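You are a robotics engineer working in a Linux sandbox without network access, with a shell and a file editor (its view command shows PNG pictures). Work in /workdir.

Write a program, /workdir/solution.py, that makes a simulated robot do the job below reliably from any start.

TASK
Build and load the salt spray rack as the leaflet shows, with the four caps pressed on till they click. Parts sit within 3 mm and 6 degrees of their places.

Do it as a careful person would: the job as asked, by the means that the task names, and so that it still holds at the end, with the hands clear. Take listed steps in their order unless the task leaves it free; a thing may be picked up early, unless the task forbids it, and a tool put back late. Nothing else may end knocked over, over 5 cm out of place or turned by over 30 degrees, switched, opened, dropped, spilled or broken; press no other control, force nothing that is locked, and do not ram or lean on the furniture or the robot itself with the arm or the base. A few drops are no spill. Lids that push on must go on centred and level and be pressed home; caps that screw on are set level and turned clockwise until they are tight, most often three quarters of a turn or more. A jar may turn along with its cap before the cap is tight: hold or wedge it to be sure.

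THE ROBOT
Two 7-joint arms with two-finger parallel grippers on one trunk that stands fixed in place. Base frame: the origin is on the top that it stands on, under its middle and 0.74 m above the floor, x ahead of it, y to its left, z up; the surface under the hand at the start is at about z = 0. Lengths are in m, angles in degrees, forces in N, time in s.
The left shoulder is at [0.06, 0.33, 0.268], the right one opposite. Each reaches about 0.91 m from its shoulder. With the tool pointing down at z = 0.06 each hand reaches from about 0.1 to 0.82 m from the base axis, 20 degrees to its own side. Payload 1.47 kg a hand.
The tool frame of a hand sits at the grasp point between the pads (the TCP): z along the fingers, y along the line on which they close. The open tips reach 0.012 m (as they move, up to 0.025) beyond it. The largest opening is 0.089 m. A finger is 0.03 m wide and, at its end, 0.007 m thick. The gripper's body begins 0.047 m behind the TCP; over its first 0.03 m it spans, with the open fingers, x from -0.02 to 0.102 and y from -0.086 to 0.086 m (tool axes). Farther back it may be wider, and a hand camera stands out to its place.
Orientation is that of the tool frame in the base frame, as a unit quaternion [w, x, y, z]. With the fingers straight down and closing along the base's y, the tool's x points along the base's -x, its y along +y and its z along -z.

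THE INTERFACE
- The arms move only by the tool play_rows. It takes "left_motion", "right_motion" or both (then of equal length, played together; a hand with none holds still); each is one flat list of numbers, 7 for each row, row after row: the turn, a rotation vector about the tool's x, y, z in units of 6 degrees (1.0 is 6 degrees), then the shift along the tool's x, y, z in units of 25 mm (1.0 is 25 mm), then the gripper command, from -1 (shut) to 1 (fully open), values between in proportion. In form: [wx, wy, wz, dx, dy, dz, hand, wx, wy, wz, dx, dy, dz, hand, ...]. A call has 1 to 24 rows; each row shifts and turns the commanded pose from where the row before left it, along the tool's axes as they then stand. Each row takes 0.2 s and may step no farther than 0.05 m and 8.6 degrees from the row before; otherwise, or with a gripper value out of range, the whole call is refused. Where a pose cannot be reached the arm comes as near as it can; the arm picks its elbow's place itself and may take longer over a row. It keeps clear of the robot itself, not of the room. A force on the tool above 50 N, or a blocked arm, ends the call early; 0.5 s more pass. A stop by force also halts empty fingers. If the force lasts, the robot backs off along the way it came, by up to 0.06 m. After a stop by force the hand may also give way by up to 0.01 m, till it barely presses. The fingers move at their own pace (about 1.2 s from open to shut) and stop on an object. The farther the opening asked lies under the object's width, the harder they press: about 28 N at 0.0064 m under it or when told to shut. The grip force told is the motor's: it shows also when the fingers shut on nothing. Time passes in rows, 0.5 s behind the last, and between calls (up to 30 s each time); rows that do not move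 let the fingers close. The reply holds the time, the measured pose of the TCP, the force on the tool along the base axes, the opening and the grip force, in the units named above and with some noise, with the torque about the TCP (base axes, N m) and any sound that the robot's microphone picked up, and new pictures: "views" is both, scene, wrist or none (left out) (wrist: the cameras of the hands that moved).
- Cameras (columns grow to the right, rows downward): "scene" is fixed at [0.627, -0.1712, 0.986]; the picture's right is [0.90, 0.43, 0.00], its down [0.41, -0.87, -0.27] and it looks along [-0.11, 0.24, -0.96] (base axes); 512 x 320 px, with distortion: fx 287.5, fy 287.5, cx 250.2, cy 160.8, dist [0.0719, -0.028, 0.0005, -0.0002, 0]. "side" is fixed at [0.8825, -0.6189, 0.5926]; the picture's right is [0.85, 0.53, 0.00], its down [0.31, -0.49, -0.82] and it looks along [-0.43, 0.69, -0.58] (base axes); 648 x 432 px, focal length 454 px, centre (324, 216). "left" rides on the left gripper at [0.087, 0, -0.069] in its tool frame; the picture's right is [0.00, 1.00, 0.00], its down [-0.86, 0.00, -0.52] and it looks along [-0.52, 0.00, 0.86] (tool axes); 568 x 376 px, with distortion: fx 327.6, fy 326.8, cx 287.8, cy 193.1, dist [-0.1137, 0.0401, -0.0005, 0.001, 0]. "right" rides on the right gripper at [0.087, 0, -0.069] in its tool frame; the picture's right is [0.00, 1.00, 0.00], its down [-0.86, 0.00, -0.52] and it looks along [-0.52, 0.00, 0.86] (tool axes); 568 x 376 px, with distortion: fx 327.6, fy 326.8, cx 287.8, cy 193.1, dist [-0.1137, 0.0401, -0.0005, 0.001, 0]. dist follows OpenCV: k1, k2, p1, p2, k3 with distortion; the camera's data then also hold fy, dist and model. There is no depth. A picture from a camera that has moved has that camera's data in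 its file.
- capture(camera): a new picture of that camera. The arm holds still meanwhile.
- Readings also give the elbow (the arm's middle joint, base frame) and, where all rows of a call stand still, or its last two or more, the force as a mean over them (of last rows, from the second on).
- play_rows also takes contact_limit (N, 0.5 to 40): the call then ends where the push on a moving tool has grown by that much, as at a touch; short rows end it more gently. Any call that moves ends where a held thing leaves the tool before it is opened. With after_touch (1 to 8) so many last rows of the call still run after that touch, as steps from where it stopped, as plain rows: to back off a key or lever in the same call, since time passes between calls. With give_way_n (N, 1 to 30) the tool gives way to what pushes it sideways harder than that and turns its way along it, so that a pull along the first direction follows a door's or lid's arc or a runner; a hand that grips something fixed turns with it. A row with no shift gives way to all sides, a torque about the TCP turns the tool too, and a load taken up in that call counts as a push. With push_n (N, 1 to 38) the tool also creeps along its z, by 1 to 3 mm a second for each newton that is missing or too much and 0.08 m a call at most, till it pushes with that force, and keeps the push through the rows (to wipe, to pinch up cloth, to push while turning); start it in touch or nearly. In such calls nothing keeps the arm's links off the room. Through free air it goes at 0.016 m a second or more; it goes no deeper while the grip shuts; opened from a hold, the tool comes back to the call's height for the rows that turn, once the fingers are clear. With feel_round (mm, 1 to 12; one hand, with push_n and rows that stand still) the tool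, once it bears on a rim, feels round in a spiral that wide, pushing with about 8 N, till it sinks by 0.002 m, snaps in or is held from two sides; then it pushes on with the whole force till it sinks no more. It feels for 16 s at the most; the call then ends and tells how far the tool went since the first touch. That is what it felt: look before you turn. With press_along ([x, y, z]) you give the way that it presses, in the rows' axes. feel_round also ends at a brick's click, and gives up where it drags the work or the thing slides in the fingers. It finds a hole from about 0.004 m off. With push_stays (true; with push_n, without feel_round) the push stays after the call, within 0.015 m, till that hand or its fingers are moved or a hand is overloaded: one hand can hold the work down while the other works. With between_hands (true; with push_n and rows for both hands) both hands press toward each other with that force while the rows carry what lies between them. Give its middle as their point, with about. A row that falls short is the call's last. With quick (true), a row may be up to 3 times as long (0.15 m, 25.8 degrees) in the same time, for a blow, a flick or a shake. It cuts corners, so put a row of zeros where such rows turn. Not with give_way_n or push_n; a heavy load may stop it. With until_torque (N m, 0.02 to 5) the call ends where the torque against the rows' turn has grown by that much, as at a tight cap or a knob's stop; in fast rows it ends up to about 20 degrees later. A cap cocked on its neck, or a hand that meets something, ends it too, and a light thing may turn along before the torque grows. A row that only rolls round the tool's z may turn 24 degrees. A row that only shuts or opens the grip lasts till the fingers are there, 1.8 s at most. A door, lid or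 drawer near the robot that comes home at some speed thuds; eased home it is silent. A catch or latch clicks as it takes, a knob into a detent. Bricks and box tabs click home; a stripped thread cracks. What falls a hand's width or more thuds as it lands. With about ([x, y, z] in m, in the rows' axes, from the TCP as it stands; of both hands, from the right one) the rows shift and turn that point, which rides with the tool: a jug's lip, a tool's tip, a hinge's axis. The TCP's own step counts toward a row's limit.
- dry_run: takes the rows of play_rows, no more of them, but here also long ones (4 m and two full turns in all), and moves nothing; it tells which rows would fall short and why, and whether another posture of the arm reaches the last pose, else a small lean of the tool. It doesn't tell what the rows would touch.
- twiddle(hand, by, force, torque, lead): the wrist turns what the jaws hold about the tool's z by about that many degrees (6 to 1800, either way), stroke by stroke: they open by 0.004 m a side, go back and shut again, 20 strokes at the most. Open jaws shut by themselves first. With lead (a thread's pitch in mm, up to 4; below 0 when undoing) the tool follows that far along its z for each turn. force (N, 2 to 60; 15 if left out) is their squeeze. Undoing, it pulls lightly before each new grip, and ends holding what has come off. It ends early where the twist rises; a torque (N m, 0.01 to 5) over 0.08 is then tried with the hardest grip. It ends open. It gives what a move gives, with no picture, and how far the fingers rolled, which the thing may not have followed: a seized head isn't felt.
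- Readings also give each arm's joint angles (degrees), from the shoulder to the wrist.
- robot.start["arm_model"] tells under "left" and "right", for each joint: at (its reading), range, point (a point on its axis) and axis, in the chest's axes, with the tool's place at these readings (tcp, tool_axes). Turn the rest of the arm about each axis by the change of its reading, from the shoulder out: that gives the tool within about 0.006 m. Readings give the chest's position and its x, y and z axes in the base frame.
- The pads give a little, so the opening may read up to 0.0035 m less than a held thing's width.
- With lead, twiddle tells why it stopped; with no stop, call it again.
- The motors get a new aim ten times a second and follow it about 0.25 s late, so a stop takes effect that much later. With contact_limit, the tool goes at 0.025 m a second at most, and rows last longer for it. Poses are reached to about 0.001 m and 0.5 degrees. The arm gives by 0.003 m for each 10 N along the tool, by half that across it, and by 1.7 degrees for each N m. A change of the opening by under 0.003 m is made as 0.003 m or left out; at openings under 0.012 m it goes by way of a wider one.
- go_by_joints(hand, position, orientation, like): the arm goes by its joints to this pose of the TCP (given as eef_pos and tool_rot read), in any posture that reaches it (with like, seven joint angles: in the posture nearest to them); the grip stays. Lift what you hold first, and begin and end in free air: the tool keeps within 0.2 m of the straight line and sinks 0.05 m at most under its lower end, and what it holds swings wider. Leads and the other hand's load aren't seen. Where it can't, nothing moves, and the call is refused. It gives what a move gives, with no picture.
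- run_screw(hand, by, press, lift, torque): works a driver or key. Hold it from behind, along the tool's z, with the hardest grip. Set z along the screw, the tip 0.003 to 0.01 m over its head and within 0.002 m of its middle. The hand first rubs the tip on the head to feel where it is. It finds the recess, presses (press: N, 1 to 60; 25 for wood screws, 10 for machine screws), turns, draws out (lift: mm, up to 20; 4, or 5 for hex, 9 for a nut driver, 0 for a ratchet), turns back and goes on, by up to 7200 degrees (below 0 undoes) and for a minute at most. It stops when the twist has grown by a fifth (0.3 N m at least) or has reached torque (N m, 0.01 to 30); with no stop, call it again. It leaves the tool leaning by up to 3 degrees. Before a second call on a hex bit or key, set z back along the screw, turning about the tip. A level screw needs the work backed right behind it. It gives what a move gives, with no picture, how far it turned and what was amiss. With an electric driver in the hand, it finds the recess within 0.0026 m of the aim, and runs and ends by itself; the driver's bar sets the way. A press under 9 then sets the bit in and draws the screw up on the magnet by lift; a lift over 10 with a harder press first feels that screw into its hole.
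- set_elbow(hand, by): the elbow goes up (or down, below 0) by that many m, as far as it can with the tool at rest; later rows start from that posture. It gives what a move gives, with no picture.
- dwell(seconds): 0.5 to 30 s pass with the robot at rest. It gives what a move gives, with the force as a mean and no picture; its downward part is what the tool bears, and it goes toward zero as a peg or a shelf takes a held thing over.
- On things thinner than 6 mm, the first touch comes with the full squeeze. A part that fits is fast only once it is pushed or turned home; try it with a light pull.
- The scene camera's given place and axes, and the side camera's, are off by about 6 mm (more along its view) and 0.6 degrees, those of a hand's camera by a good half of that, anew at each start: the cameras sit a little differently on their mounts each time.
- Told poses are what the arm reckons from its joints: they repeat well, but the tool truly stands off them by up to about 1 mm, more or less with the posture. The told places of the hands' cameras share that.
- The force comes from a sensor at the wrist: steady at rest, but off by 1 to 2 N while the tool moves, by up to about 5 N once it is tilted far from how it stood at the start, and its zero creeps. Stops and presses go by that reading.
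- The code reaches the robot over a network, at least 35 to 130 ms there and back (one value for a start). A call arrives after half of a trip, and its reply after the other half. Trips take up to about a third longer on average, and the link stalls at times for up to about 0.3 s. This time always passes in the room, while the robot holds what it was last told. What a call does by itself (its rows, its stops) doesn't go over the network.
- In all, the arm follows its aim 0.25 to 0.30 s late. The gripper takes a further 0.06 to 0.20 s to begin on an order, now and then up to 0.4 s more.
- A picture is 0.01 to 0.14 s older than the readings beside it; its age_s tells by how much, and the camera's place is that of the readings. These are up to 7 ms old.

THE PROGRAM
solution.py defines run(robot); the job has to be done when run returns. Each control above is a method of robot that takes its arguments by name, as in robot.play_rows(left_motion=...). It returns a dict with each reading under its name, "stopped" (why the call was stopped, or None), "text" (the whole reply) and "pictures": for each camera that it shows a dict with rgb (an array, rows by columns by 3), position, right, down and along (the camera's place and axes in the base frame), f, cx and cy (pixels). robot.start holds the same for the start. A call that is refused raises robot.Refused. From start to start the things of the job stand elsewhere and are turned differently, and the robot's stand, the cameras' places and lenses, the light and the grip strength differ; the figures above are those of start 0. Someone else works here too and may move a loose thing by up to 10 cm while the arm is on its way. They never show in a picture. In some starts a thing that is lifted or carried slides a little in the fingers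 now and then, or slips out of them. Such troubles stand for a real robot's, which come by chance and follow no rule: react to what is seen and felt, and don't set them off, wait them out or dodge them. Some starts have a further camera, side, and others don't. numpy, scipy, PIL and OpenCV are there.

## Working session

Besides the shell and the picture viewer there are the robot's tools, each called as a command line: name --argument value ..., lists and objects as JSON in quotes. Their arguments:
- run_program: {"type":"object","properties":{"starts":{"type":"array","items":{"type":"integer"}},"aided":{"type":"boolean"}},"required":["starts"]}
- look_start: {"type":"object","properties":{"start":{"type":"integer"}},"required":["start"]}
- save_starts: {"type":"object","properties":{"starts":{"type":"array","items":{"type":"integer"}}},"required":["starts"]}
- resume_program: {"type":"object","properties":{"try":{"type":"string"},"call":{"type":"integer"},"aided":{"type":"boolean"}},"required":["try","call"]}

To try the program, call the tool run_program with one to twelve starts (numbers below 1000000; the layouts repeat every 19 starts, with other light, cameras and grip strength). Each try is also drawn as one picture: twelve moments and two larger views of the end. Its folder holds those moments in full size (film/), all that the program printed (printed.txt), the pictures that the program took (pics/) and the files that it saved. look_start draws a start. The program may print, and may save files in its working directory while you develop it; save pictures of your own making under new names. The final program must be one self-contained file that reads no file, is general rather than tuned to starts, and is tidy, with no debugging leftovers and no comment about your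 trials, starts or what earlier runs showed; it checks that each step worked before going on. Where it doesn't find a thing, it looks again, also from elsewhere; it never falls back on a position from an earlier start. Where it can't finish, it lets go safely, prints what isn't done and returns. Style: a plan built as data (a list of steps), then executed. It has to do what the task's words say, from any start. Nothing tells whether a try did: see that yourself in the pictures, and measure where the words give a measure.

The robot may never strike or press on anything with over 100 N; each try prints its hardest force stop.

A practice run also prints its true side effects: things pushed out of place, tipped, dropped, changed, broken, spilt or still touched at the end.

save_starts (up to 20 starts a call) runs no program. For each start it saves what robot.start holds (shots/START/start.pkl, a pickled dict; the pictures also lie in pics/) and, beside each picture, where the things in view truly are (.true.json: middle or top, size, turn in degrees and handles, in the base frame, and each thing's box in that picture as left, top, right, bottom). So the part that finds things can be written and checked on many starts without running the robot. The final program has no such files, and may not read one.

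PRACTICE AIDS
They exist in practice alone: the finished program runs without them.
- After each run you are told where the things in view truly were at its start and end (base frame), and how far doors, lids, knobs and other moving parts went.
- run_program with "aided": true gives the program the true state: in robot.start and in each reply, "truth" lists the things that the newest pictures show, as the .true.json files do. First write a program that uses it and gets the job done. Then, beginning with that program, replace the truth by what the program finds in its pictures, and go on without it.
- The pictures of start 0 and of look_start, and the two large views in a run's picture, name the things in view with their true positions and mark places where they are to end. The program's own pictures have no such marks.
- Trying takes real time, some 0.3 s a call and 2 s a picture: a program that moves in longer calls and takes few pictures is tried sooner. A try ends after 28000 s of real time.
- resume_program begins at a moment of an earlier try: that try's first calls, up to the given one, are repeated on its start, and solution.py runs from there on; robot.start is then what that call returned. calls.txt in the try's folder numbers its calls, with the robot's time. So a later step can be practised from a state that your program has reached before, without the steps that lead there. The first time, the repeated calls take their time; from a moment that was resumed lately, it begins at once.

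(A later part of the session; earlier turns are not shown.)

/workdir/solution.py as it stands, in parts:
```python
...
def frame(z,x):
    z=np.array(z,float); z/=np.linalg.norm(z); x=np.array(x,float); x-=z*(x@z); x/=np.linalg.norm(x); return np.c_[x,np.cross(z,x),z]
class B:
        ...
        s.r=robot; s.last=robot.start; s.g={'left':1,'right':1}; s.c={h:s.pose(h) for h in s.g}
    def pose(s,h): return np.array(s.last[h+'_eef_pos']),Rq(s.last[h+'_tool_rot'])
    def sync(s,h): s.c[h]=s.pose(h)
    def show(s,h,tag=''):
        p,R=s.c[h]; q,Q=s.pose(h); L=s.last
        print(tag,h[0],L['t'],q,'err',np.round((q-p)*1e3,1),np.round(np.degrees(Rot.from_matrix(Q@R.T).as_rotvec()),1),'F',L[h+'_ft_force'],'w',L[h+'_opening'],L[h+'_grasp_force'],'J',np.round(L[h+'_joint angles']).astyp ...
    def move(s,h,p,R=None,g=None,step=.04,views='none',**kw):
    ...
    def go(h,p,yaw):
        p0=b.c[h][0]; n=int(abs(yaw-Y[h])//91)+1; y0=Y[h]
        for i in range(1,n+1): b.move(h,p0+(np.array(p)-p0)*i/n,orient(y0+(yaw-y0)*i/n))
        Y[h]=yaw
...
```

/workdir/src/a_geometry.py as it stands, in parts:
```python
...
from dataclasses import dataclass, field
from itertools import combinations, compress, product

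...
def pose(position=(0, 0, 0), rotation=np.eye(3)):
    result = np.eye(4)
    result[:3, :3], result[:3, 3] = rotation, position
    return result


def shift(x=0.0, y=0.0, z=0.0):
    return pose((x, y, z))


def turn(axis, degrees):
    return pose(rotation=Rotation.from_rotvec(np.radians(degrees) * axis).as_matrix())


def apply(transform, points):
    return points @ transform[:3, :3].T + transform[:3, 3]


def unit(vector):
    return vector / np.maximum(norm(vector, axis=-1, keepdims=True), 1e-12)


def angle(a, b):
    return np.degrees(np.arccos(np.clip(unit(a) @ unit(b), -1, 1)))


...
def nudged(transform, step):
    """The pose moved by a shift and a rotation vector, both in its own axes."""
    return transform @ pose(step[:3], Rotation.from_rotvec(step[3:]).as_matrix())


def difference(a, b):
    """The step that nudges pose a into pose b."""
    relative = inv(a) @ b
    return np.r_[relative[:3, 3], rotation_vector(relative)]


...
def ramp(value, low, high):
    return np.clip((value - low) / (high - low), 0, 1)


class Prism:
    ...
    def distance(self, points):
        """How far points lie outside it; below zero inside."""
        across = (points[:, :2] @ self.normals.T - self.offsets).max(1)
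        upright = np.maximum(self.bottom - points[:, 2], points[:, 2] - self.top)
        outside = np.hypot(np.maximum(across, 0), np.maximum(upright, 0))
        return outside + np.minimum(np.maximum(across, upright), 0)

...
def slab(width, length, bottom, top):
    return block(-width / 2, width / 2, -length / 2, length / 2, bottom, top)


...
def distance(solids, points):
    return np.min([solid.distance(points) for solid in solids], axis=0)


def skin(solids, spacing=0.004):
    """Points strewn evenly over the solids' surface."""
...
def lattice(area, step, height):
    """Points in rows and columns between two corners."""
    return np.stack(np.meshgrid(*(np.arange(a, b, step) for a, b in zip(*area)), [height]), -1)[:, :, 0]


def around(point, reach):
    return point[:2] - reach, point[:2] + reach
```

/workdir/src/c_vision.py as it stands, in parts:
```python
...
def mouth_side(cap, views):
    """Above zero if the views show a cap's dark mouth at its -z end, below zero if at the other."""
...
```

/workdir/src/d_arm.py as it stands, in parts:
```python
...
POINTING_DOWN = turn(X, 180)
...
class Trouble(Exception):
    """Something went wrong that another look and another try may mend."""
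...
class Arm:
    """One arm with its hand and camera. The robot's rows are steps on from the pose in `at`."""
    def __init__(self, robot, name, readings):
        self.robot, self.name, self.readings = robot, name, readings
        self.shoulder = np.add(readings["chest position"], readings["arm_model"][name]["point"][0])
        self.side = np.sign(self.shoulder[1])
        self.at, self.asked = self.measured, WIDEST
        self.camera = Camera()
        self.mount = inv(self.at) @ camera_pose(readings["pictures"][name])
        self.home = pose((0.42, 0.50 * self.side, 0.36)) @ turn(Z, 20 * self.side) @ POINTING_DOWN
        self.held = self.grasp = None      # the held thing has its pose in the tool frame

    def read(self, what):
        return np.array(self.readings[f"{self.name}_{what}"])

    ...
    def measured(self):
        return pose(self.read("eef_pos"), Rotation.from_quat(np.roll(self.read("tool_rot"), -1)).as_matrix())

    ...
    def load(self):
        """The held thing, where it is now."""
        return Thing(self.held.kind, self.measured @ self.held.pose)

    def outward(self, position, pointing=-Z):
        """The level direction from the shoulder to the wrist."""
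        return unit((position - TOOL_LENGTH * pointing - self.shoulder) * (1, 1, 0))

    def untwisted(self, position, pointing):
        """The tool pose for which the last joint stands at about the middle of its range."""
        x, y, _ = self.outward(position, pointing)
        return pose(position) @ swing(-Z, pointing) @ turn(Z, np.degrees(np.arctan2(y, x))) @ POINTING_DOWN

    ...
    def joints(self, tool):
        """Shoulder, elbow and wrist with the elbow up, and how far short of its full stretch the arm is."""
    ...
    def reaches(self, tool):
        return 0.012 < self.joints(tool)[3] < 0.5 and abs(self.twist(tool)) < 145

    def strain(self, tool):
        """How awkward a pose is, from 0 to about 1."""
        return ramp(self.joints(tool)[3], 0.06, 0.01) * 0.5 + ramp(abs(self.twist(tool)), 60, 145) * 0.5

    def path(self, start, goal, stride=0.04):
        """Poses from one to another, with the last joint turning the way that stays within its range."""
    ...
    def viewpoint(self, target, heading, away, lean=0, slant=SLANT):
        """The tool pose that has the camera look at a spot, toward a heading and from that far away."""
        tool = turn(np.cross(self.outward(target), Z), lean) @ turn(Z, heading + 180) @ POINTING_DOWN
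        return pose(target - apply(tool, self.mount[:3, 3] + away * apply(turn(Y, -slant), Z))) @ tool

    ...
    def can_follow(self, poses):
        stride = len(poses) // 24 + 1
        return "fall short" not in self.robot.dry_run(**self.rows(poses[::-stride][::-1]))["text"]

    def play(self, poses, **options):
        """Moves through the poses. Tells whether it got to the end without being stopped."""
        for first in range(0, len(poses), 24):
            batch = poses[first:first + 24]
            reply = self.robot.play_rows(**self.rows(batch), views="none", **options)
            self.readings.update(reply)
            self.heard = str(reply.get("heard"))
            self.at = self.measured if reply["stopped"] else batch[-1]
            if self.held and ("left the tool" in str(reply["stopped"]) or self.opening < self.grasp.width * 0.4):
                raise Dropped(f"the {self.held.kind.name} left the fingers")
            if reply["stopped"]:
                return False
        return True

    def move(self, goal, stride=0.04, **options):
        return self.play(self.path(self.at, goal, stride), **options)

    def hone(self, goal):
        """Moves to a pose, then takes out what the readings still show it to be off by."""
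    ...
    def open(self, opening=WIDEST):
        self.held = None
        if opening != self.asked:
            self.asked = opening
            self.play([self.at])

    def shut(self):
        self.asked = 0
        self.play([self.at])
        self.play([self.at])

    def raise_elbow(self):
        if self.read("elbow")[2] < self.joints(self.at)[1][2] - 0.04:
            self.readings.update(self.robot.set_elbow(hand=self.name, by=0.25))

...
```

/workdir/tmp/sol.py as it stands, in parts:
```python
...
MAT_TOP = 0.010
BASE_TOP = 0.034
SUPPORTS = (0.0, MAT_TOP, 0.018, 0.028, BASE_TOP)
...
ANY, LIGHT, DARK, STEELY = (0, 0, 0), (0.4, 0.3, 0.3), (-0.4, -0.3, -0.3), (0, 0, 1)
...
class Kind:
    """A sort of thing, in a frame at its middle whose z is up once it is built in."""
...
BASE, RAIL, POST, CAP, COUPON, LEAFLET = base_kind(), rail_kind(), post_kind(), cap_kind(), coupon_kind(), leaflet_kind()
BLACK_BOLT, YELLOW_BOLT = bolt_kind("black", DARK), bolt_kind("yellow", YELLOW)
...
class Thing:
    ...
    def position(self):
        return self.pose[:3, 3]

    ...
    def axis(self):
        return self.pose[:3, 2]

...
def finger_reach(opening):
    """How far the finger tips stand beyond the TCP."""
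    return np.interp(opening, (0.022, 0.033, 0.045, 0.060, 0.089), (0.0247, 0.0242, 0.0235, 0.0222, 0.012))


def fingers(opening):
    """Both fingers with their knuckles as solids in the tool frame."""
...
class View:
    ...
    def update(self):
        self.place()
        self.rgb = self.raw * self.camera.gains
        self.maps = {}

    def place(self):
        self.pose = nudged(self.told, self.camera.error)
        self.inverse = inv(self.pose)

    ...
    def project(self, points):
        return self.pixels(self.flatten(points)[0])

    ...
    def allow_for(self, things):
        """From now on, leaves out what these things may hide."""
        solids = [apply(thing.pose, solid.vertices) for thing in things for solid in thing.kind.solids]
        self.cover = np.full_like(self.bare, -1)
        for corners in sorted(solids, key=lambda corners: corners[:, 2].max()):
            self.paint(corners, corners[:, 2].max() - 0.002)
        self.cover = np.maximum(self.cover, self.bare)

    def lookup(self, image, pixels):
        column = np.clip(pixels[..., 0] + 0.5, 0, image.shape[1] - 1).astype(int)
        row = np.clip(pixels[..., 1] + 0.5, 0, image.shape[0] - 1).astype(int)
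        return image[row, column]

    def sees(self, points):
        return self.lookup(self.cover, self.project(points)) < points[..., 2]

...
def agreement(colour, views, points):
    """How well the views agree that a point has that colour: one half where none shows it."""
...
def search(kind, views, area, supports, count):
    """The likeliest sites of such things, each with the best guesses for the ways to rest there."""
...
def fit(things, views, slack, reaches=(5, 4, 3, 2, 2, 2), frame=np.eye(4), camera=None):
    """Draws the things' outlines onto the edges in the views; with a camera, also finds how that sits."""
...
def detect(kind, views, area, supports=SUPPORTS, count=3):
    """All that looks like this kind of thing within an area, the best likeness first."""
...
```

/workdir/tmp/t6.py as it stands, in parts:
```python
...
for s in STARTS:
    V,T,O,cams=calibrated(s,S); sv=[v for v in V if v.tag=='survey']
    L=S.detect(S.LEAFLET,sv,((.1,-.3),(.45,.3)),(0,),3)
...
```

```bash
cd /workdir && cat > src/e_bench.py <<'E'

# --------------------------------------------------------------------- bench

BENCH = (0.12, -0.60), (0.82, 0.56)
HAND_SKIN = skin(HAND + fingers(0.022))
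FINGER_SKIN = skin(fingers(0.022)[:4], 0.002)


class Bench:
    """What is known to be where: the base, the leaflet, the board under the kit and the parts."""

    def __init__(self):
        self.base = self.leaflet = self.mat = None
        self.loose, self.built = [], {}
        self.clutter = np.zeros((0, 3))

    @property
    def things(self):
        return [thing for thing in (self.base, self.leaflet) if thing] + self.loose + list(self.built.values())

    def others(self, *things):
        return [other for other in self.things if other not in things]

    def seat(self, step):
        return self.base.pose @ shift(z=0.012) @ pose(step.place)

    def chart_mat(self, views):
        """Finds the green board, and takes whatever else stands on it for clutter to keep off."""
        spots = lattice(BENCH, 0.003, MAT_TOP)
        green = agreement("green", views, spots)
        sure = cv2.morphologyEx(np.uint8(green > 0.7), cv2.MORPH_OPEN, np.ones((5, 5))) > 0
        if not sure.any():
            raise Trouble("the kit board is not in sight")
        middle, size, yaw = cv2.minAreaRect(np.float32(spots[sure][:, :2]))
        self.mat = Thing(Kind("board", ANY, [slab(*np.add(size, 0.004), -1, 1)]), shift(*middle) @ turn(Z, yaw))
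        taken = spots[cv2.morphologyEx(np.uint8(green < 0.3), cv2.MORPH_OPEN, np.ones((2, 2))) > 0]
        taken = taken[self.mat.distance(taken) < -0.008]
        self.clutter = np.vstack([taken + height * Z for height in (0.005, 0.015, 0.025)])

    def floor(self, points):
        return np.where(self.mat.distance(points) < 0.002, MAT_TOP, 0) if self.mat else MAT_TOP

    def cloud(self, *without):
        """Points on everything that is in the way, but for these things."""
        clutter = self.clutter
        for thing in without:
            clutter = clutter[thing.distance(clutter) > 0.004]
        return np.vstack([clutter, -Z] + [apply(thing.pose, thing.kind.skin) for thing in self.others(*without)])

    def room(self, arm, tool, opening, cloud, held=None):
        """How much room the hand, what it holds and the arm have at a pose."""
        local = apply(inv(tool), cloud)
        local = np.vstack([local[norm(local + 0.11 * Z, axis=1) < 0.23], Z])
        gaps = [distance(HAND + fingers(opening), local).min()]
        gaps.append(min(apply(tool, solid.vertices)[:, 2].min() for solid in HAND) - MAT_TOP)
        if held:
            gaps.append(held.distance(local).min())
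        if self.leaflet:
            shoulder, elbow, wrist, _ = arm.joints(tool)
            links = np.vstack([np.linspace(shoulder, elbow, 10)[3:], np.linspace(elbow, wrist, 12)])
            gaps.append(self.leaflet.distance(links).min() - 0.055)
        return min(gaps)

    def tips_over_floor(self, tool, opening):
        tips = apply(tool, np.vstack([solid.vertices for solid in fingers(opening)]))
        return (tips[:, 2] - self.floor(tips)).min()

    def free_spots(self, arms, radius):
        """Bare places on the board, those first that both arms reach best."""
        spots = lattice(BENCH, 0.015, MAT_TOP).reshape(-1, 3)
        spots = spots[self.mat.distance(spots) < -radius]
        spots = spots[cKDTree(self.cloud()[:, :2]).query(spots[:, :2])[0] > radius]
        return spots[np.argsort(np.max([norm(spots - arm.shoulder, axis=1) for arm in arms], axis=0))]

    def missing(self, kind):
        return sum(step.kind is kind for step in PLAN) - sum(thing.kind is kind for thing in self.things)

    def adopt(self, kind, views, area, supports=SUPPORTS):
        """Looks through the views for the parts of a kind that are not accounted for."""
        for view in views:
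            view.allow_for(self.things)
        for thing in detect(kind, views, area, supports, 2 * self.missing(kind) + 2):
            if self.missing(kind) and thing.score > 0.3 and not any(map(thing.overlaps, self.things)):
                self.loose.append(thing)

    def track(self, thing, views, slack, reaches=(7, 5, 4, 3, 2, 2), frame=np.eye(4)):
        """A thing as the views show it near where it was, with how well they do."""
        for view in views:
            view.allow_for(self.others(thing))
        seen = Thing(thing.kind, thing.pose)
        fit([seen], views, slack, reaches, frame)
        return seen

E
cat > src/f_job.py <<'E'

# -------------------------------------------------------- moving and looking

SWEEP = [(0.28, 0.25, 180), (0.47, 0.30, 180), (0.47, 0.33, -90), (0.47, 0.28, 90), (0.50, 0.02, 90)]
LEVEL = (4, 4, 0.4, 0.2, 0.2, 4)


class Scout:
    """Takes the hands about the bench without touching anything, and finds out where things are."""

    def __init__(self, robot):
        readings = dict(robot.start)
        self.arms = [Arm(robot, name, readings) for name in ("right", "left")]
        self.bench = Bench()
        self.active = self.arms[0]

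    def partner(self, arm):
        return self.arms[arm is self.arms[0]]

    def raised(self, arm, tool, height):
        """The pose lifted till hand and load are above that height, and drawn in if that is out of reach."""
        shapes = [solid.vertices for solid in HAND + fingers(arm.asked)]
        shapes += [apply(arm.held.pose, arm.held.kind.vertices)] if arm.held else []
        tool = shift(z=max(height - apply(tool, np.vstack(shapes))[:, 2].min(), 0)) @ tool
        while arm.joints(tool)[3] < 0.012 and tool[0, 3] > 0.3:
            tool = pose(-0.005 * arm.outward(tool[:3, 3], tool[:3, 2])) @ tool
        return tool

    def travel(self, arm, goal, alone=True):
        """Goes up, across and down to a pose by the lowest way that is clear. Tells whether there is one."""
        other = self.partner(arm)
        if alone:
            self.park(other)
            self.active = arm
        arm.at = arm.measured
        cloud = np.vstack([self.bench.cloud(), apply(other.at, HAND_SKIN)])
        opening = arm.opening if arm.held else arm.asked
        for height in (0.13, 0.17, 0.22, 0.29):
            stops = [arm.at, self.raised(arm, arm.at, height), self.raised(arm, goal, height), goal]
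            crossing = arm.path(stops[1], stops[2], 0.025)
            if any(self.bench.room(arm, tool, opening, cloud, arm.held) < 0.012 for tool in crossing):
                continue
            legs = [arm.path(a, b) for a, b in zip(stops, stops[1:]) if norm(a - b) > 0.002]
            if legs and not arm.can_follow(sum(legs, [])):
                continue
            for leg in legs:
                if not arm.play(leg):
                    raise Trouble(f"the {arm.name} arm was stopped on its way")
            return True
        return False

    def park(self, arm):
        if norm(arm.at - arm.home) > 0.05:
            if not self.travel(arm, arm.home, alone=False):
                arm.move(self.raised(arm, arm.at, 0.3))
                arm.move(arm.home)
            arm.raise_elbow()

    def look(self, target, away, wish, subject=None):
        """A picture of a spot from where it shows well. The wish gives each line of sight a cost."""
        obstacles = cKDTree(self.bench.cloud(*[subject] if subject else []))
        cloud, options = self.bench.cloud(), []
        for arm, heading, lean, farther in product(self.arms, range(0, 360, 20), (0, 15, 30), (0, 0.07)):
            tool = arm.viewpoint(target, heading, away + farther, lean)
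            if not arm.held and arm.reaches(tool):
                eye = apply(tool, arm.mount[:3, 3])
                hidden = ramp(obstacles.query(np.linspace(target, eye, 16)[2:])[0].min(), 0.022, 0.005)
                cost = wish(unit(eye - target)) + 2 * hidden + lean / 50 + 10 * farther + arm.strain(tool) / 2
                cost += abs(arm.twist(tool) - arm.twist(arm.at)) / 500 + 0.4 * (arm is not self.active)
                options.append((cost + norm(target - arm.shoulder) * 3, arm, tool))
        for _, arm, tool in sorted(options, key=lambda option: option[0]):
            if self.bench.room(arm, tool, WIDEST, cloud) > 0.015:
                arm.asked = WIDEST
                if self.travel(arm, tool):
                    return arm.look()
        raise Trouble("no place to look from")

    def look_around(self, target, away, count, subject=None, views=()):
        """Pictures of a spot from directions that differ."""
        views = list(views)
        for _ in range(count):
            rays = [view.pose[:3, 3] - target for view in views]
            views.append(self.look(target, away, lambda ray: 2 * sum(ramp(angle(ray, r), 42, 10) for r in rays), subject))
        return views

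    def sweep(self, offset=0.0):
        """Pictures of the whole bench from high up."""
        views = []
        for arm in self.arms:
            for x, y, heading in SWEEP:
                target = np.array((x + offset, y * arm.side, 0))
                arm.asked = WIDEST
                if self.travel(arm, arm.viewpoint(target, -heading * arm.side + 600 * offset, 0.48)):
                    views.append(arm.look())
        return views

    def find_fixture(self, kind, views, area, support):
        found = [Thing(kind, where) for ways in search(kind, views, area, (support,), 3) for _, where in ways]
        for thing in found:
            fit([thing], views, (10, 10, 0.4, 0.3, 0.3, 6), (12, 10, 8, 6, 5, 4, 3, 3))
        if not found or max(thing.score for thing in found) < 0.2:
            raise Trouble(f"the {kind.name} is not in sight")
        return max(found, key=lambda thing: thing.score)

    def calibrate(self, arm, far_views):
        """Finds how a hand's camera sits on its mount, by looking at the base from three sides."""
        base, views = self.bench.base, [view for view in far_views if view.camera is arm.camera]
        for heading in (90, 180, 270)[::int(arm.side)]:
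            if self.travel(arm, arm.viewpoint(base.position + 0.02 * X, heading, 0.28)):
                views.append(arm.look())
        seen = [Thing(thing.kind, thing.pose) for thing in [base] + self.bench.loose if thing.kind in (BASE, RAIL)]
        fit(seen, views, (10, 10, 0.3, 0.2, 0.2, 5), (14, 12, 10, 8, 6, 4, 3, 2, 2, 2), camera=arm.camera)
        if seen[0].score < 0.55:
            arm.camera.error[:] = 0
            raise Trouble(f"the {arm.name} camera does not agree with the base")
        base.pose = seen[0].pose
        return views

    def balance_colours(self, views):
        """Sets each camera's gains so that the base shows as a plain grey."""
        spots = apply(self.bench.base.pose, np.array(list(product((-0.03, 0.03), np.linspace(-0.07, 0.07, 15), [0.012]))))
        for arm in self.arms:
            greys = np.vstack([view.lookup(view.raw, view.project(spots[view.sees(spots)]))
                               for view in views if view.camera is arm.camera])
            arm.camera.gains = np.float32(np.median(greys) / np.median(greys, axis=0))
            arm.camera.gains /= arm.camera.gains.mean()
        for view in views:
            view.update()

    def survey(self, offset):
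        """Finds everything on the bench."""
        bench = self.bench
        views = self.sweep(offset)
        bench.base, bench.loose = None, []
        bench.base = self.find_fixture(BASE, views, ((0.25, -0.45), (0.72, 0.45)), MAT_TOP)
        if bench.base.pose[0, 0] < 0:
            bench.base.pose = bench.base.pose @ turn(Z, 180)
        self.balance_colours(views)
        bench.leaflet = self.find_fixture(LEAFLET, views, ((0.10, -0.35), (0.50, 0.35)), 0)
        bench.adopt(RAIL, views, BENCH, (0.018,))
        views = [view for arm in self.arms[::-1] for view in self.calibrate(arm, views)]
        self.balance_colours(views)
        bench.leaflet.pose = bench.track(bench.leaflet, views, (10, 10, 0.4, 0.3, 1, 6)).pose
        bench.loose = []
        for kind in (RAIL, POST, YELLOW_BOLT, BLACK_BOLT, CAP, COUPON):
            bench.adopt(kind, views, BENCH, (0.018,) if kind is RAIL else (0, MAT_TOP))
        for view in views:
            view.allow_for(bench.things)
        bench.chart_mat(views)

    def hunt(self, kind, near=None):
        """Looks for missing parts of a kind, first around a spot and then all over the bench."""
        bench, wanted = self.bench, self.bench.missing(kind)
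        supports = SUPPORTS + (0.104,) * any(step.kind is RAIL for step in bench.built)
        if near is not None:
            for away, reach in ((0.30, 0.14), (0.40, 0.25)):
                if bench.missing(kind) == wanted:
                    bench.adopt(kind, self.look_around(near * (1, 1, 0), away, 3), around(near, reach), supports)
        for offset in (0.02, -0.03):
            if bench.missing(kind) == wanted:
                bench.adopt(kind, self.sweep(offset), BENCH, supports)
        if bench.missing(kind) == wanted:
            raise Trouble(f"a {kind.name} is nowhere to be seen")

    def examine(self, thing):
        """Finds a loose part's exact pose from close by."""
        bench, kind = self.bench, thing.kind
        top = thing.position + (0.03 * thing.axis if kind is COUPON else 0)
        views = self.look_around(top, 0.27 if kind is RAIL else 0.20, 2, thing)
        supports = sorted({*SUPPORTS, round(max(thing.foot, BASE_TOP), 3)})
        for last in (False, True):
            for view in views:
                view.allow_for(bench.others(thing))
            found = [seen for seen in detect(kind, views, around(thing.position, 0.035), supports, 2)
                     if seen.score > 0.25 and not any(map(seen.overlaps, bench.others(thing)))]
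            if last or found and found[0].score > 0.6:
                break
            views = self.look_around(top, 0.22, 1, thing, views)
        if not found:
            raise Lost(thing)
        thing.pose, thing.score = found[0].pose, found[0].score
        if kind is CAP:
            if abs(thing.axis[2]) < 0.7:
                views.append(self.look(thing.position, 0.17, lambda ray: -6 * abs(ray @ thing.axis), thing))
                thing.pose = bench.track(thing, views, (2, 2, 1, 6, 6, 15)).pose
            if mouth_side(thing, views) < 0:
                thing.pose = thing.pose @ turn(X, 180)


class Lost(Trouble):
    def __init__(self, thing):
        super().__init__(f"the {thing.kind.name} is not where it was")
        self.thing = thing

E
cat > src/g_build.py <<'E'

# ------------------------------------------------------------------ building

PROBES = [(0, 0)] + [(radius * np.cos(t), radius * np.sin(t)) for radius, count in ((0.0013, 6), (0.0028, 10))
                     for t in np.arange(count) * 2 * np.pi / count]
SLOT_PROBES = [(0, 0)] + [(0, side * n * 0.0008) for n in range(1, 7) for side in (-1, 1)]
HOVER = 0.028
HARDEST_PRESS = 43


class Builder(Scout):
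    """Takes the parts and builds them in."""

    def __init__(self, robot):
        super().__init__(robot)
        self.blocked = []       # tool poses at which a grasp came to nothing

    def placings(self, arm, step, held):
        """The turns of a part about its axis in which this arm can put it in."""
        seat, lift = self.bench.seat(step), shift(z=step.kind.depth + HOVER)
        turns = [turn(Z, spin) for spin in range(0, 360, step.kind.period)]
        return [spin for spin in turns if arm.reaches(seat @ spin @ inv(held)) and arm.reaches(lift @ seat @ spin @ inv(held))]

    def can_build(self, arm, step, grasp):
        straight = grasp.lean == 0 or step.kind is not CAP
        return grasp.role == "top" and straight and bool(self.placings(arm, step, inv(grasp.pose)))

    def choose_grasp(self, step, thing):
        """The best way to take a part, as (cost, arm, grasp, opening), or None."""
        options, cloud, best = [], self.bench.cloud(thing), None
        for arm, grasp in product(self.arms, thing.kind.grasps):
            tool = thing.pose @ grasp.pose
            tilt = angle(tool[:3, 2], -Z)
            if tilt < 35 and arm.reaches(tool) and arm.reaches(shift(z=0.04) @ tool):
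                cost = {"top": 0, "foot": 3, "spare": 6}[grasp.role] + tilt / 25 + abs(grasp.lean) / 25 + arm.strain(tool)
                cost += 2 * sum(norm(tool[:3, 3] - bad[:3, 3]) < 0.02 and abs(tool[:3, 1] @ bad[:3, 1]) > 0.8
                                for bad in self.blocked)
                options.append((cost + norm(tool[:3, 3] - arm.shoulder) + 0.1 * (arm is not self.active), arm, grasp))
        for cost, arm, grasp in sorted(options, key=lambda option: option[0]):
            if best and cost > best[0]:
                break
            tool = thing.pose @ grasp.pose
            cost += 2 * (grasp.role == "top" and not self.can_build(arm, step, grasp))
            for margin in (0.016, 0.008):
                opening = grasp.width + margin
                room = self.bench.room(arm, tool, opening, cloud)
                sunk = ramp(self.bench.tips_over_floor(tool, opening), 0, -0.004)
                total = cost + 1.5 * ramp(room, 0.012, 0) + 5 * ramp(room, 0, -0.004) + 8 * sunk + 0.6 * (margin < 0.01)
                if room > -0.012 and (not best or total < best[0]):
                    best = total, arm, grasp, opening
        return best

    def choose_part(self, step):
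        if not any(thing.kind is step.kind for thing in self.bench.loose):
            self.hunt(step.kind)
        parts = [thing for thing in self.bench.loose if thing.kind is step.kind]
        return min(parts, key=lambda thing: (self.choose_grasp(step, thing) or (99,))[0] - thing.score / 2)

    def see_held(self, arm, view, slack):
        """Corrects where the held part is taken to be in the hand."""
        seen = self.bench.track(Thing(arm.held.kind, view.tool @ arm.held.pose), [view], slack, frame=view.tool)
        if seen.score > 0.4:
            arm.held.pose = inv(view.tool) @ seen.pose
        return seen

    def close_on(self, arm, thing, grasp):
        """Shuts the fingers on a part. Tells whether they have it."""
        arm.shut()
        if abs(arm.opening - grasp.width) > min(0.004, grasp.width * 0.6):
            return False
        off = difference(arm.measured, thing.pose @ grasp.pose)
        arm.held = Thing(thing.kind, nudged(np.eye(4), off * (1, 0, 1, 0, 1, 0)) @ inv(grasp.pose))
        arm.grasp = grasp
        arm.rested = np.eye(4) if grasp.role == "top" else pose(rotation=thing.pose[:3, :3])
        return True

    def take(self, step, thing):
        """Picks a loose part up and gives the arm that has it."""
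        choice = self.choose_grasp(step, thing)
        if not choice:
            raise Trouble(f"there is no room to take the {thing.kind.name}")
        _, arm, grasp, opening = choice
        tool = thing.pose @ grasp.pose
        top = apply(thing.pose, thing.kind.vertices)[:, 2].max()
        above = shift(z=top + 0.022 + finger_reach(opening) - tool[2, 3])
        arm.asked = opening
        if not self.travel(arm, above @ tool):
            self.blocked.append(tool)
            raise Trouble(f"there is no way to the {thing.kind.name}")
        seen = self.bench.track(thing, [arm.look()], LEVEL)
        if seen.score < 0.35 or norm(seen.position - thing.position) > 0.004:
            raise Trouble(f"the {thing.kind.name} has moved")
        thing.pose = seen.pose
        tool = thing.pose @ grasp.pose
        arm.hone(above @ tool)
        arm.move(tool, contact_limit=4)
        if arm.measured[2, 3] - tool[2, 3] > 0.0025 or not self.close_on(arm, thing, grasp):
            arm.open(opening)
            arm.move(above @ tool)
            self.blocked.append(tool)
            raise Trouble(f"the fingers did not get hold of the {thing.kind.name}")
        self.bench.loose.remove(thing)
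        self.see_held(arm, arm.look(), (1.5, 0.5, 0.4, 0.3, 0.7, 0.3))
        arm.move(shift(z=0.03) @ arm.at, 0.015)
        return arm

    def let_go(self, arm):
        """Opens the fingers just enough and draws them off upward. Gives the part as it was left."""
        thing = arm.load
        arm.open(arm.grasp.width + 0.011)
        top = apply(thing.pose, thing.kind.vertices)[:, 2].max()
        arm.move(shift(z=max(top + 0.045 + finger_reach(arm.asked) - arm.at[2, 3], 0.02)) @ arm.at, 0.02)
        return thing

    def set_down(self, arm):
        """Puts the held part on a bare place of the board."""
        kind, cloud = arm.held.kind, self.bench.cloud()
        resting = shift(z=-Thing(kind, arm.rested).foot) @ arm.rested
        for spot in self.bench.free_spots(self.arms, 0.032):
            tools = [pose(spot) @ turn(Z, yaw) @ resting @ inv(arm.held.pose) for yaw in range(0, 360, 30)]
            for tool in sorted(filter(arm.reaches, tools), key=arm.strain):
                if (self.bench.room(arm, tool, arm.grasp.width + 0.016, cloud, arm.held) > 0.01
                        and self.travel(arm, shift(z=0.02) @ tool)):
                    arm.move(shift(z=-0.006) @ tool, contact_limit=3)
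                    self.bench.loose.append(self.let_go(arm))
                    return
        raise Trouble("there is no bare place on the board")

    def meetings(self, giver, step):
        """Poses in which a part can change hands, as (giver's pose, taker's grasp), the best first."""
        taker, cloud, kind = self.partner(giver), self.bench.cloud(), giver.held.kind
        holds = [grasp for grasp in kind.grasps if grasp.role == "top" and grasp.lean == 0]
        leaning = [grasp for grasp in kind.grasps if grasp.role == "top" and abs(grasp.lean) == 12]
        if kind is not CAP and not any(self.can_build(taker, step, grasp) for grasp in holds):
            holds = [grasp for grasp in leaning if self.can_build(taker, step, grasp)] or holds
        hand = apply(inv(giver.held.pose), np.vstack([HAND_SKIN, FINGER_SKIN + (giver.opening - 0.022) / 2 * Y * np.sign(FINGER_SKIN)]))
        between = [distance(HAND + fingers(grasp.width + 0.012), apply(inv(grasp.pose), hand)).min() for grasp in holds]
        for spot, height in product(self.bench.free_spots(self.arms, 0.032)[::12][:3], (0.17, 0.21, 0.26)):
            options = []
            for tilt, twist in product((45, 65, 90), range(-135, 136, 15)):
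                tool = giver.untwisted(spot + height * Z, apply(turn(X, -tilt * giver.side), -Z)) @ turn(Z, twist)
                for grasp, gap in zip(holds, between):
                    other = tool @ giver.held.pose @ grasp.pose
                    if other[2, 2] < 0.1 and other[1, 2] * giver.side > 0.3 and giver.reaches(tool) and taker.reaches(other):
                        cost = giver.strain(tool) + taker.strain(other) + abs(other[0, 2]) + abs(other[2, 2] - tool[2, 2])
                        options.append((cost + 3 * ramp(gap, 0.008, -0.004), tool, other, grasp))
            for _, tool, other, grasp in sorted(options, key=lambda option: option[0])[:12]:
                if min(self.bench.room(giver, tool, 0.03, cloud, giver.held), self.bench.room(taker, other, 0.04, cloud)) > 0.02:
                    yield tool, grasp

    def hand_over(self, giver, step):
        """Has the other hand take the part by its top, and gives that arm."""
        taker, back = self.partner(giver), shift(z=-0.045)
        for tool, grasp in islice(self.meetings(giver, step), 6):
            taker.asked = grasp.width + 0.012
            if self.travel(giver, tool) and self.travel(taker, giver.load.pose @ grasp.pose @ back, alone=False):
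                break
        else:
            raise Trouble("the hands find no place to meet")
        self.see_held(giver, giver.look(), (2, 0.5, 2, 0.3, 3, 0.3))
        view, thing = taker.look(), giver.load
        view.allow_for([Thing(Kind("fingers", ANY, fingers(giver.opening)[:4]), giver.measured)])
        seen = Thing(thing.kind, thing.pose)
        fit([seen], [view], (2, 2, 0.7, 1, 1, 1), (7, 5, 4, 3, 2, 2), view.tool)
        thing = seen if seen.score > 0.5 else thing
        taker.hone(thing.pose @ grasp.pose @ shift(z=-0.03))
        if not taker.move(thing.pose @ grasp.pose, contact_limit=3):
            taker.move(taker.at @ shift(z=-0.001))
        if not self.close_on(taker, thing, grasp):
            taker.open(grasp.width + 0.012)
            taker.move(taker.at @ back)
            raise Trouble(f"the {taker.name} hand did not get hold of the {thing.kind.name}")
        giver.open(giver.grasp.width + 0.014)
        giver.move(giver.at @ shift(z=-0.07), 0.02)
        self.park(giver)
        return taker

    def aim(self, arm, step):
        """Looks at the part in the hand and at what is to take it, and gives its seat."""
        bench, view = self.bench, arm.look()
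        held = self.see_held(arm, view, (1.2, 0.5, 3, 0.3, 2, 0.3))
        seat = bench.seat(step)
        rails = [thing for thing in bench.built.values() if thing.kind is RAIL and abs(thing.position - seat[:3, 3])[0] < 0.02]
        fixture = rails[0] if step.kind in (CAP, BLACK_BOLT, YELLOW_BOLT) else bench.base
        view.allow_for(bench.others(fixture) + [held])
        seen = Thing(fixture.kind, fixture.pose)
        fit([seen], [view], (2, 2, 0.4, 0.2, 0.2, 1), (7, 5, 4, 3, 2, 2))
        if seen.score < 0.4:
            raise Trouble(f"the {fixture.kind.name} is not where it was")
        fixture.pose = seen.pose
        if fixture is bench.base:
            return bench.seat(step)
        side = np.sign(fixture.pose[:3, 1] @ seat[:3, 1])
        return pose(apply(fixture.pose, np.array((0, side * step.place[1], step.place[2] - 0.065))), seat[:3, :3])

    def press(self, arm, goal):
        """Pushes down in steps, keeping the yielding arm over the spot, till there is a click. Tells whether there was."""
        idle, clicked = arm.read("ft_force")[2], False
        while not clicked and arm.at[2, 3] > goal[2, 3] - 0.05:
            force = abs(arm.read("ft_force")[2] - idle)
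            if force > HARDEST_PRESS - 2:
                break
            now = arm.measured
            nudge = (goal - now)[:3, 3] * (1, 1, 0) - Z * np.clip((HARDEST_PRESS - force) * 0.0005, 0.001, 0.003)
            finished = arm.move(pose(arm.at[:3, 3] + nudge, goal[:3, :3] @ now[:3, :3].T @ arm.at[:3, :3]))
            clicked = arm.heard != "None"
            if not finished:
                break
        arm.move(shift(z=0.001) @ arm.measured, 0.01)
        return clicked

    def insert(self, arm, step):
        """Brings the held part over its place, feels it in and lets go."""
        kind, cloud, seat = step.kind, self.bench.cloud(), self.bench.seat(step)

        def tool(spin, lift, x=0.0, y=0.0):
            return seat @ shift(x, y, lift) @ spin @ inv(arm.held.pose)

        def cost(spin):
            room = self.bench.room(arm, tool(spin, 0.006), arm.grasp.width + 0.011, cloud)
            facing = unit((seat[:3, 3] - self.bench.base.position) * (1, 1, 0)) @ tool(spin, 0)[:3, 0]
            return arm.strain(tool(spin, 0)) + 3 * ramp(room, 0.012, -0.004) - 0.3 * facing

        spin = next((spin for spin in sorted(self.placings(arm, step, arm.held.pose), key=cost)[:4]
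                     if self.travel(arm, tool(spin, kind.depth + HOVER))), None)
        if spin is None:
            raise Trouble("there is no way to the place")
        seat = self.aim(arm, step)
        for x, y in SLOT_PROBES if kind is COUPON else PROBES[:1] if kind is CAP else PROBES:
            arm.hone(tool(spin, kind.depth + 0.004, x, y))
            arm.move(tool(spin, -0.002, x, y), contact_limit=5)
            if kind is CAP:
                self.press(arm, tool(spin, 0))
                break
            if arm.load.position[2] - seat[2, 3] < kind.depth - 0.007:
                break
            arm.move(shift(z=0.005) @ arm.at)
        else:
            raise Trouble(f"the {kind.name} does not go in")
        self.let_go(arm)

    def press_home(self, cap):
        """Presses a cap that sits on its post with the tips of the shut fingers."""
        cloud, top = self.bench.cloud(cap), cap.position + (0.0085 + finger_reach(0)) * Z
        options = [(arm, pose(top) @ turn(Z, yaw) @ POINTING_DOWN) for arm in self.arms for yaw in range(0, 360, 30)]
        for arm, tool in sorted(options, key=lambda option: option[0].strain(option[1]) + norm(top - option[0].shoulder)):
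            arm.asked = 0
            if arm.reaches(tool) and self.bench.room(arm, tool, 0, cloud) > 0.005 and self.travel(arm, shift(z=0.015) @ tool):
                arm.hone(shift(z=0.006) @ tool)
                arm.move(shift(z=-0.006) @ tool, contact_limit=5)
                self.press(arm, tool)
                arm.move(shift(z=0.04) @ tool)
                return

    def sight(self, step, views):
        """The part of a step as the views show it in or over its seat, and how far off that is."""
        seat, tries = self.bench.seat(step), []
        for view in views:
            view.allow_for(self.bench.others(self.bench.built.get(step)))
        for lift in np.arange(0, step.kind.depth + 0.003, 0.005) if len(views) > 1 else (0,):
            tries.append(Thing(step.kind, shift(z=lift) @ seat))
            fit(tries[-1:], views, (1.5, 1.5, 2, 1, 1, 3) if len(views) > 1 else (1.5, 1.5, 0.5, 0.5, 0.5, 3))
        seen = max(tries, key=lambda thing: thing.score - 5 * norm(thing.position - seat[:3, 3]))
        return seen, norm(seen.position - seat[:3, 3]) + angle(seen.axis, Z) * 0.0003

    def verify(self, step, views):
        """Books a step as done if its part is seen in its seat, from close by if these views leave a doubt."""
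        seen, off = self.sight(step, views)
        for last in (False, True):
            if seen.score > 0.5 and off < 0.002:
                break
            seen, off = self.sight(step, self.look_around(self.bench.seat(step)[:3, 3], 0.20, 2, self.bench.built.get(step)))
            if last or step.kind is not CAP or seen.score < 0.5 or off < 0.003:
                break
            self.press_home(seen)
        self.bench.built.pop(step, None)
        if seen.score > 0.35 and off < 0.003:
            self.bench.built[step] = seen
        elif seen.score > 0.5:
            self.bench.loose.append(seen)
        else:
            self.hunt(step.kind, seen.position)

    def inspect(self):
        """Checks that all that was built in is still in place."""
        views = self.look_around(self.bench.base.position + 0.05 * Z, 0.30, 3)
        for step in list(self.bench.built):
            covered = step.kind is POST and any(s.kind is RAIL and s.place[0] == step.place[0] for s in self.bench.built)
            if not covered:
                self.verify(step, views)

    def attempt(self, step):
        thing = self.choose_part(step)
        self.examine(thing)
        arm = self.take(step, thing)
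        if arm.grasp.role == "foot":
            arm = self.hand_over(arm, step)
            if step.kind is CAP:
                return self.set_down(arm)
        if not self.can_build(arm, step, arm.grasp):
            return self.set_down(arm)
        self.insert(arm, step)
        return self.verify(step, [arm.look()])

    def mend(self, trouble):
        """Brings the hands and what is known back into order after something went wrong."""
        if isinstance(trouble, Lost):
            self.bench.loose.remove(trouble.thing)
            self.hunt(trouble.thing.kind, trouble.thing.position)
        for arm in self.arms:
            if arm.held and isinstance(trouble, Dropped):
                kind, spot = arm.held.kind, arm.load.position
                arm.open(max(arm.grasp.width + 0.011, 0.03))
                self.hunt(kind, spot)
                if self.bench.built:
                    self.inspect()
            elif arm.held:
                self.set_down(arm)

    def persist(self, action, tries):
        """Tries something, mending what goes wrong, till it returns True. Gives the last trouble if it never does."""
        trouble, reason = None, "it would not go into place"
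        for _ in range(tries):
            try:
                pending, trouble = trouble, None
                if pending:
                    self.mend(pending)
                if action():
                    return None
            except (Trouble, self.arms[0].robot.Refused) as error:
                trouble = reason = error
        return reason


def run(robot):
    builder = Builder(robot)
    bench, offsets = builder.bench, iter((0, 0.02, -0.03))
    reason = builder.persist(lambda: builder.survey(next(offsets)) or True, 3)
    for _ in range(3):
        for step in PLAN:
            if not reason and step not in bench.built:
                reason = builder.persist(lambda: builder.attempt(step) or step in bench.built, 10)
        reason = reason or builder.persist(lambda: builder.inspect() or True, 3)
        if reason or len(bench.built) == len(PLAN):
            break
    builder.persist(lambda: builder.mend(None) or True, 2)
    for arm in builder.arms:
        builder.park(arm)
    undone = [step.text for step in PLAN if step not in bench.built]
    print(f"Not done ({reason}): {'; '.join(undone)}" if undone else "The rack is built and loaded.")
E
sed -i 's/import combinations, compress, product/import combinations, compress, islice, product/' src/a_geometry.py
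sed -i 's/        self.held = self.grasp = None      # the held thing has its pose in the tool frame/        self.held = self.grasp = self.rested = None      # the held thing has its pose in the tool frame\n        self.heard = "None"/' src/d_arm.py
cat > dev.py <<'E'


# ---- DEV logging (not part of the final program)
import time as _time, traceback as _tb, json as _json
np.set_printoptions(precision=1, suppress=True, linewidth=250)
_S = {'log': None, 'rd': None, 'calls': 0, 'pics': 0, 'depth': 0, 'events': []}
def _log(*a):
    if _S['log'] is None: _S['log'] = open('log.txt', 'w')
    print(f"{_S['calls']:4d}", ' ' * _S['depth'], *a, file=_S['log'], flush=True)
def _f(x):
    if isinstance(x, Thing): return f"{x.kind.name}{x.position * 1e3} t{angle(x.axis, Z):.0f} s{x.score:.2f}"
    if isinstance(x, Arm): return x.name
    if isinstance(x, Step): return x.text
    if isinstance(x, Kind): return x.name
    if isinstance(x, np.ndarray) and x.shape == (4, 4): return f"P{x[:3, 3] * 1e3}"
    if isinstance(x, np.ndarray) and x.shape == (3,): return f"{x * 1e3}"
    if isinstance(x, Grasp): return f"{x.role}/{x.lean}"
    if isinstance(x, View): return f"v{x.n}"
    if isinstance(x, (list, tuple)): return '[' + ', '.join(_f(y) for y in x[:5]) + ']' if not (x and isinstance(x[0], (int, float)) and len(x) > 4) else ''
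    if isinstance(x, (float, np.floating)): return f"{x:.4g}"
    return '' if callable(x) or x is None else str(x)[:90]
def _wrap(cls, name, after=None):
    orig = getattr(cls, name)
    def w(self, *a, **k):
        _log('>', name, *[_f(x) for x in a]); _S['depth'] += 1
        try:
            r = orig(self, *a, **k)
        except Trouble as e:
            _S['depth'] -= 1
            if not hasattr(e, 'logged'): e.logged = 1; _log('!!', name, e); _S['events'].append(f"{_S['calls']}:{str(e)[:44]}")
            raise
        _S['depth'] -= 1
        extra = after(self, *a) if after else ''
        if r is not None or extra: _log('<', name, _f(r), extra)
        return r
    setattr(cls, name, w)
for _n in ('survey', 'hunt', 'attempt', 'take', 'set_down', 'hand_over', 'insert', 'press', 'press_home', 'verify', 'inspect', 'mend', 'aim'): _wrap(Builder, _n)
_wrap(Builder, 'calibrate', lambda s, a, v: f"{a.camera.error[:3] * 1e3} {np.round(np.degrees(a.camera.error[3:]), 2).tolist()} {_f(s.bench.base)}")
_wrap(Builder, 'examine', lambda s, t: _f(t))
def _after(cls, name, fn):
    orig = getattr(cls, name)
    def w(self, *a, **k):
        r = orig(self, *a, **k); m = fn(self, r, *a, **k)
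        if m: _log(name, m)
        return r
    setattr(cls, name, w)
_after(Builder, 'find_fixture', lambda s, r, *a: _f(r))
_after(Builder, 'sight', lambda s, r, step, v: f"{step.text} {_f(v)} {_f(r[0])} off {(r[0].position - s.bench.seat(step)[:3, 3]) * 1e3}")
_after(Builder, 'travel', lambda s, r, arm, goal, alone=True: '' if r else f"NO WAY {arm.name} {_f(goal)}")
_after(Builder, 'close_on', lambda s, r, arm, t, g: f"{r} {arm.name} {_f(g)} w{arm.opening * 1e3:.1f} F{arm.read('grasp_force')} off{difference(arm.measured, t.pose @ g.pose)[:3] * 1e3} tw{arm.twist(arm.at):.0f}")
_after(Bench, 'adopt', lambda s, r, kind, *a: ' | '.join(_f(t) for t in s.loose if t.kind is kind) or kind.name + ' none')
_after(Bench, 'chart_mat', lambda s, r, v: f"{_f(s.mat)} {np.ptp(s.mat.kind.vertices, axis=0) * 1e3} clutter {len(s.clutter)}")
_after(Bench, 'track', lambda s, r, t, v, slack, reaches=0, frame=np.eye(4): f"{t.kind.name} {_f(v)} d{frame[:3, :3].T @ (r.position - t.position) * 1e3} r{np.degrees(frame[:3, :3].T @ t.pose[:3, :3] @ difference(t.pose, r.pose)[3:])} s{r.score:.2f}")
_after(Arm, 'hone', lambda s, r, goal: f"{(s.measured - goal)[:3, 3] * 1e3} {np.degrees(difference(goal, s.measured)[3:])}")
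_look = Arm.look
def _look2(self):
    v = _look(self); v.n = _S['calls']; _S['pics'] += 1
    _json.dump({'error': self.camera.error.tolist(), 'gains': self.camera.gains.tolist(), 'mount': self.mount.tolist(), 'opening': self.opening,
                'held': self.held and [self.held.kind.name, self.held.pose.tolist()],
                'things': [[t.kind.name, t.pose.tolist()] for t in _S['b'].bench.things]}, open(f"state_{v.n:03d}.json", 'w'))
    return v
Arm.look = _look2
_init = Builder.__init__
def _init2(self, robot): _init(self, robot); _S['b'] = self
Builder.__init__ = _init2
class _Robot:
    def __init__(self, r): self._r = r; self.start = r.start; self.Refused = r.Refused
    def __getattr__(self, n):
        def call(**k):
            _S['calls'] += 1
            try: r = getattr(self._r, n)(**k)
            except self.Refused as e: _log('REFUSED', n, e); raise
            h = 'left' if 'left_motion' in k else 'right'
            if n == 'dry_run' and 'fall short' in r['text']: _log('dry', r['text'][:230].replace('\n', ' '))
            if n == 'play_rows' and (r['stopped'] or 'contact_limit' in k or r.get('heard') or np.abs(r[h + '_ft_force']).max() > 6):
                _log('  .', h[0], np.array(r[h + '_eef_pos']) * 1e3, 'F', r[h + '_ft_force'], 'w', r[h + '_opening'], r.get('heard') or '', (r['stopped'] or '')[:50])
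            if 't' in r: _S['t'] = r['t']
            return r
        return call
_run = run
def run(robot):
    t0 = _time.time()
    try: _run(_Robot(robot))
    except Exception: _log(_tb.format_exc()); print(_tb.format_exc()[-600:])
    print(f"calls {_S['calls']} pics {_S['pics']} t {_S.get('t')} real {_time.time() - t0:.0f}", _S['events'][:12])
E
cat > build.sh <<'E'
#!/bin/sh
# ./build.sh [out]   dev build into solution.py;  ./build.sh final  -> clean solution.py
cd /workdir && cat src/[a-z]_*.py > tmp/sol.py
if [ "$1" = final ]; then cp tmp/sol.py solution.py; elif [ -z "$1" ]; then cat tmp/sol.py dev.py > solution.py; fi
E
./build.sh && python3 -c "import solution" && wc -l solution.py
```

```text
1500 solution.py
```

run_program --starts '[57]'

```text
start 57: the program ran to its end; ended at 709 s after 560 calls; force stops 0; side effects: none; picture: runs/008_start57/film.png
truly, at the start (base frame, m): steel coupon middle [0.395, 0.3, 0.045], turned 90.0 degrees; rack post middle [0.405, -0.18, 0.058], turned 90.0 degrees; rack post middle [0.405, -0.245, 0.058], turned 90.0 degrees; rack post middle [0.475, -0.18, 0.058], turned 90.0 degrees; rack post middle [0.475, -0.245, 0.058], turned 90.0 degrees; hanging rail middle [0.553, 0.0, 0.023], turned 90.0 degrees; yellow zinc specimen bolt middle [0.421, 0.175, 0.04], turned 109.0 degrees; black oxide specimen bolt middle [0.656, 0.204, 0.03], turned -18.0 degrees; hanging rail middle [0.615, 0.0, 0.023], turned 90.0 degrees; yellow zinc specimen bolt middle [0.335, 0.24, 0.03], turned -120.0 degrees; black oxide specimen bolt middle [0.535, 0.302, 0.04], turned 54.0 degrees; post cap middle [0.675, -0.273, 0.009], turned 25.0 degrees; post cap middle [0.627, -0.214, 0.019], turned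 7.0 degrees; post cap middle [0.431, -0.318, 0.019], turned 105.0 degrees; post cap middle [0.504, -0.306, 0.019], turned 43.0 degrees; rack base middle [0.44, 0.0, 0.029], turned 90.0 degrees
truly, at the end (base frame, m): steel coupon middle [0.44, 0.004, 0.075], turned 90.0 degrees; rack post middle [0.395, -0.095, 0.068], turned 89.0 degrees; rack post middle [0.395, 0.095, 0.068], turned -126.0 degrees; rack post middle [0.485, -0.095, 0.068], turned -5.0 degrees; rack post middle [0.485, 0.095, 0.068], turned -170.0 degrees; hanging rail middle [0.395, 0.0, 0.099], turned 90.0 degrees; yellow zinc specimen bolt middle [0.421, 0.175, 0.04], turned 109.0 degrees; black oxide specimen bolt middle [0.656, 0.204, 0.03], turned -18.0 degrees; hanging rail middle [0.57, 0.001, 0.023], turned 90.0 degrees; yellow zinc specimen bolt middle [0.335, 0.24, 0.03], turned -120.0 degrees; black oxide specimen bolt middle [0.535, 0.302, 0.04], turned 54.0 degrees; post cap middle [0.675, -0.273, 0.009], turned 25.0 degrees; post cap middle [0.627, -0.214, 0.019], turned 8.0 degrees; post cap middle [0.431, -0.318, 0.019], turned 105.0 degrees; post cap middle [0.504, -0.306, 0.019], turned 44.0 degrees; blue t-shirt middle [0.288, -0.472, 0.044], its own corners (two of the hem, then the upper outer ends) [[0.28, -0.378, 0.003], [0.306, -0.482, 0.002], [0.159, -0.391, 0.012], [0.347, -0.403, 0.001]], the middle of its top edge [0.256, -0.582, 0.005], 12% lying open
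Not done (the base is not where it was): far rail onto its posts; near right cap pressed on; near left cap pressed on; far right cap pressed on; far left cap pressed on; black bolt into the near rail; yellow bolt into the near rail; yellow bolt into the far rail; black bolt into the far rail
calls 560 pics 104 t 708.8 real 1205 ['284:the base is not where it was', '314:the base is not where it was', '344:the base is not where it was', '374:the base is not where it was', '401:the base is not where it was', '431:the base is not where it was', '461:the base is not where it was', '491:the base is not where it was', '521:the base is not where it was', '551:the base is not where it was']
```

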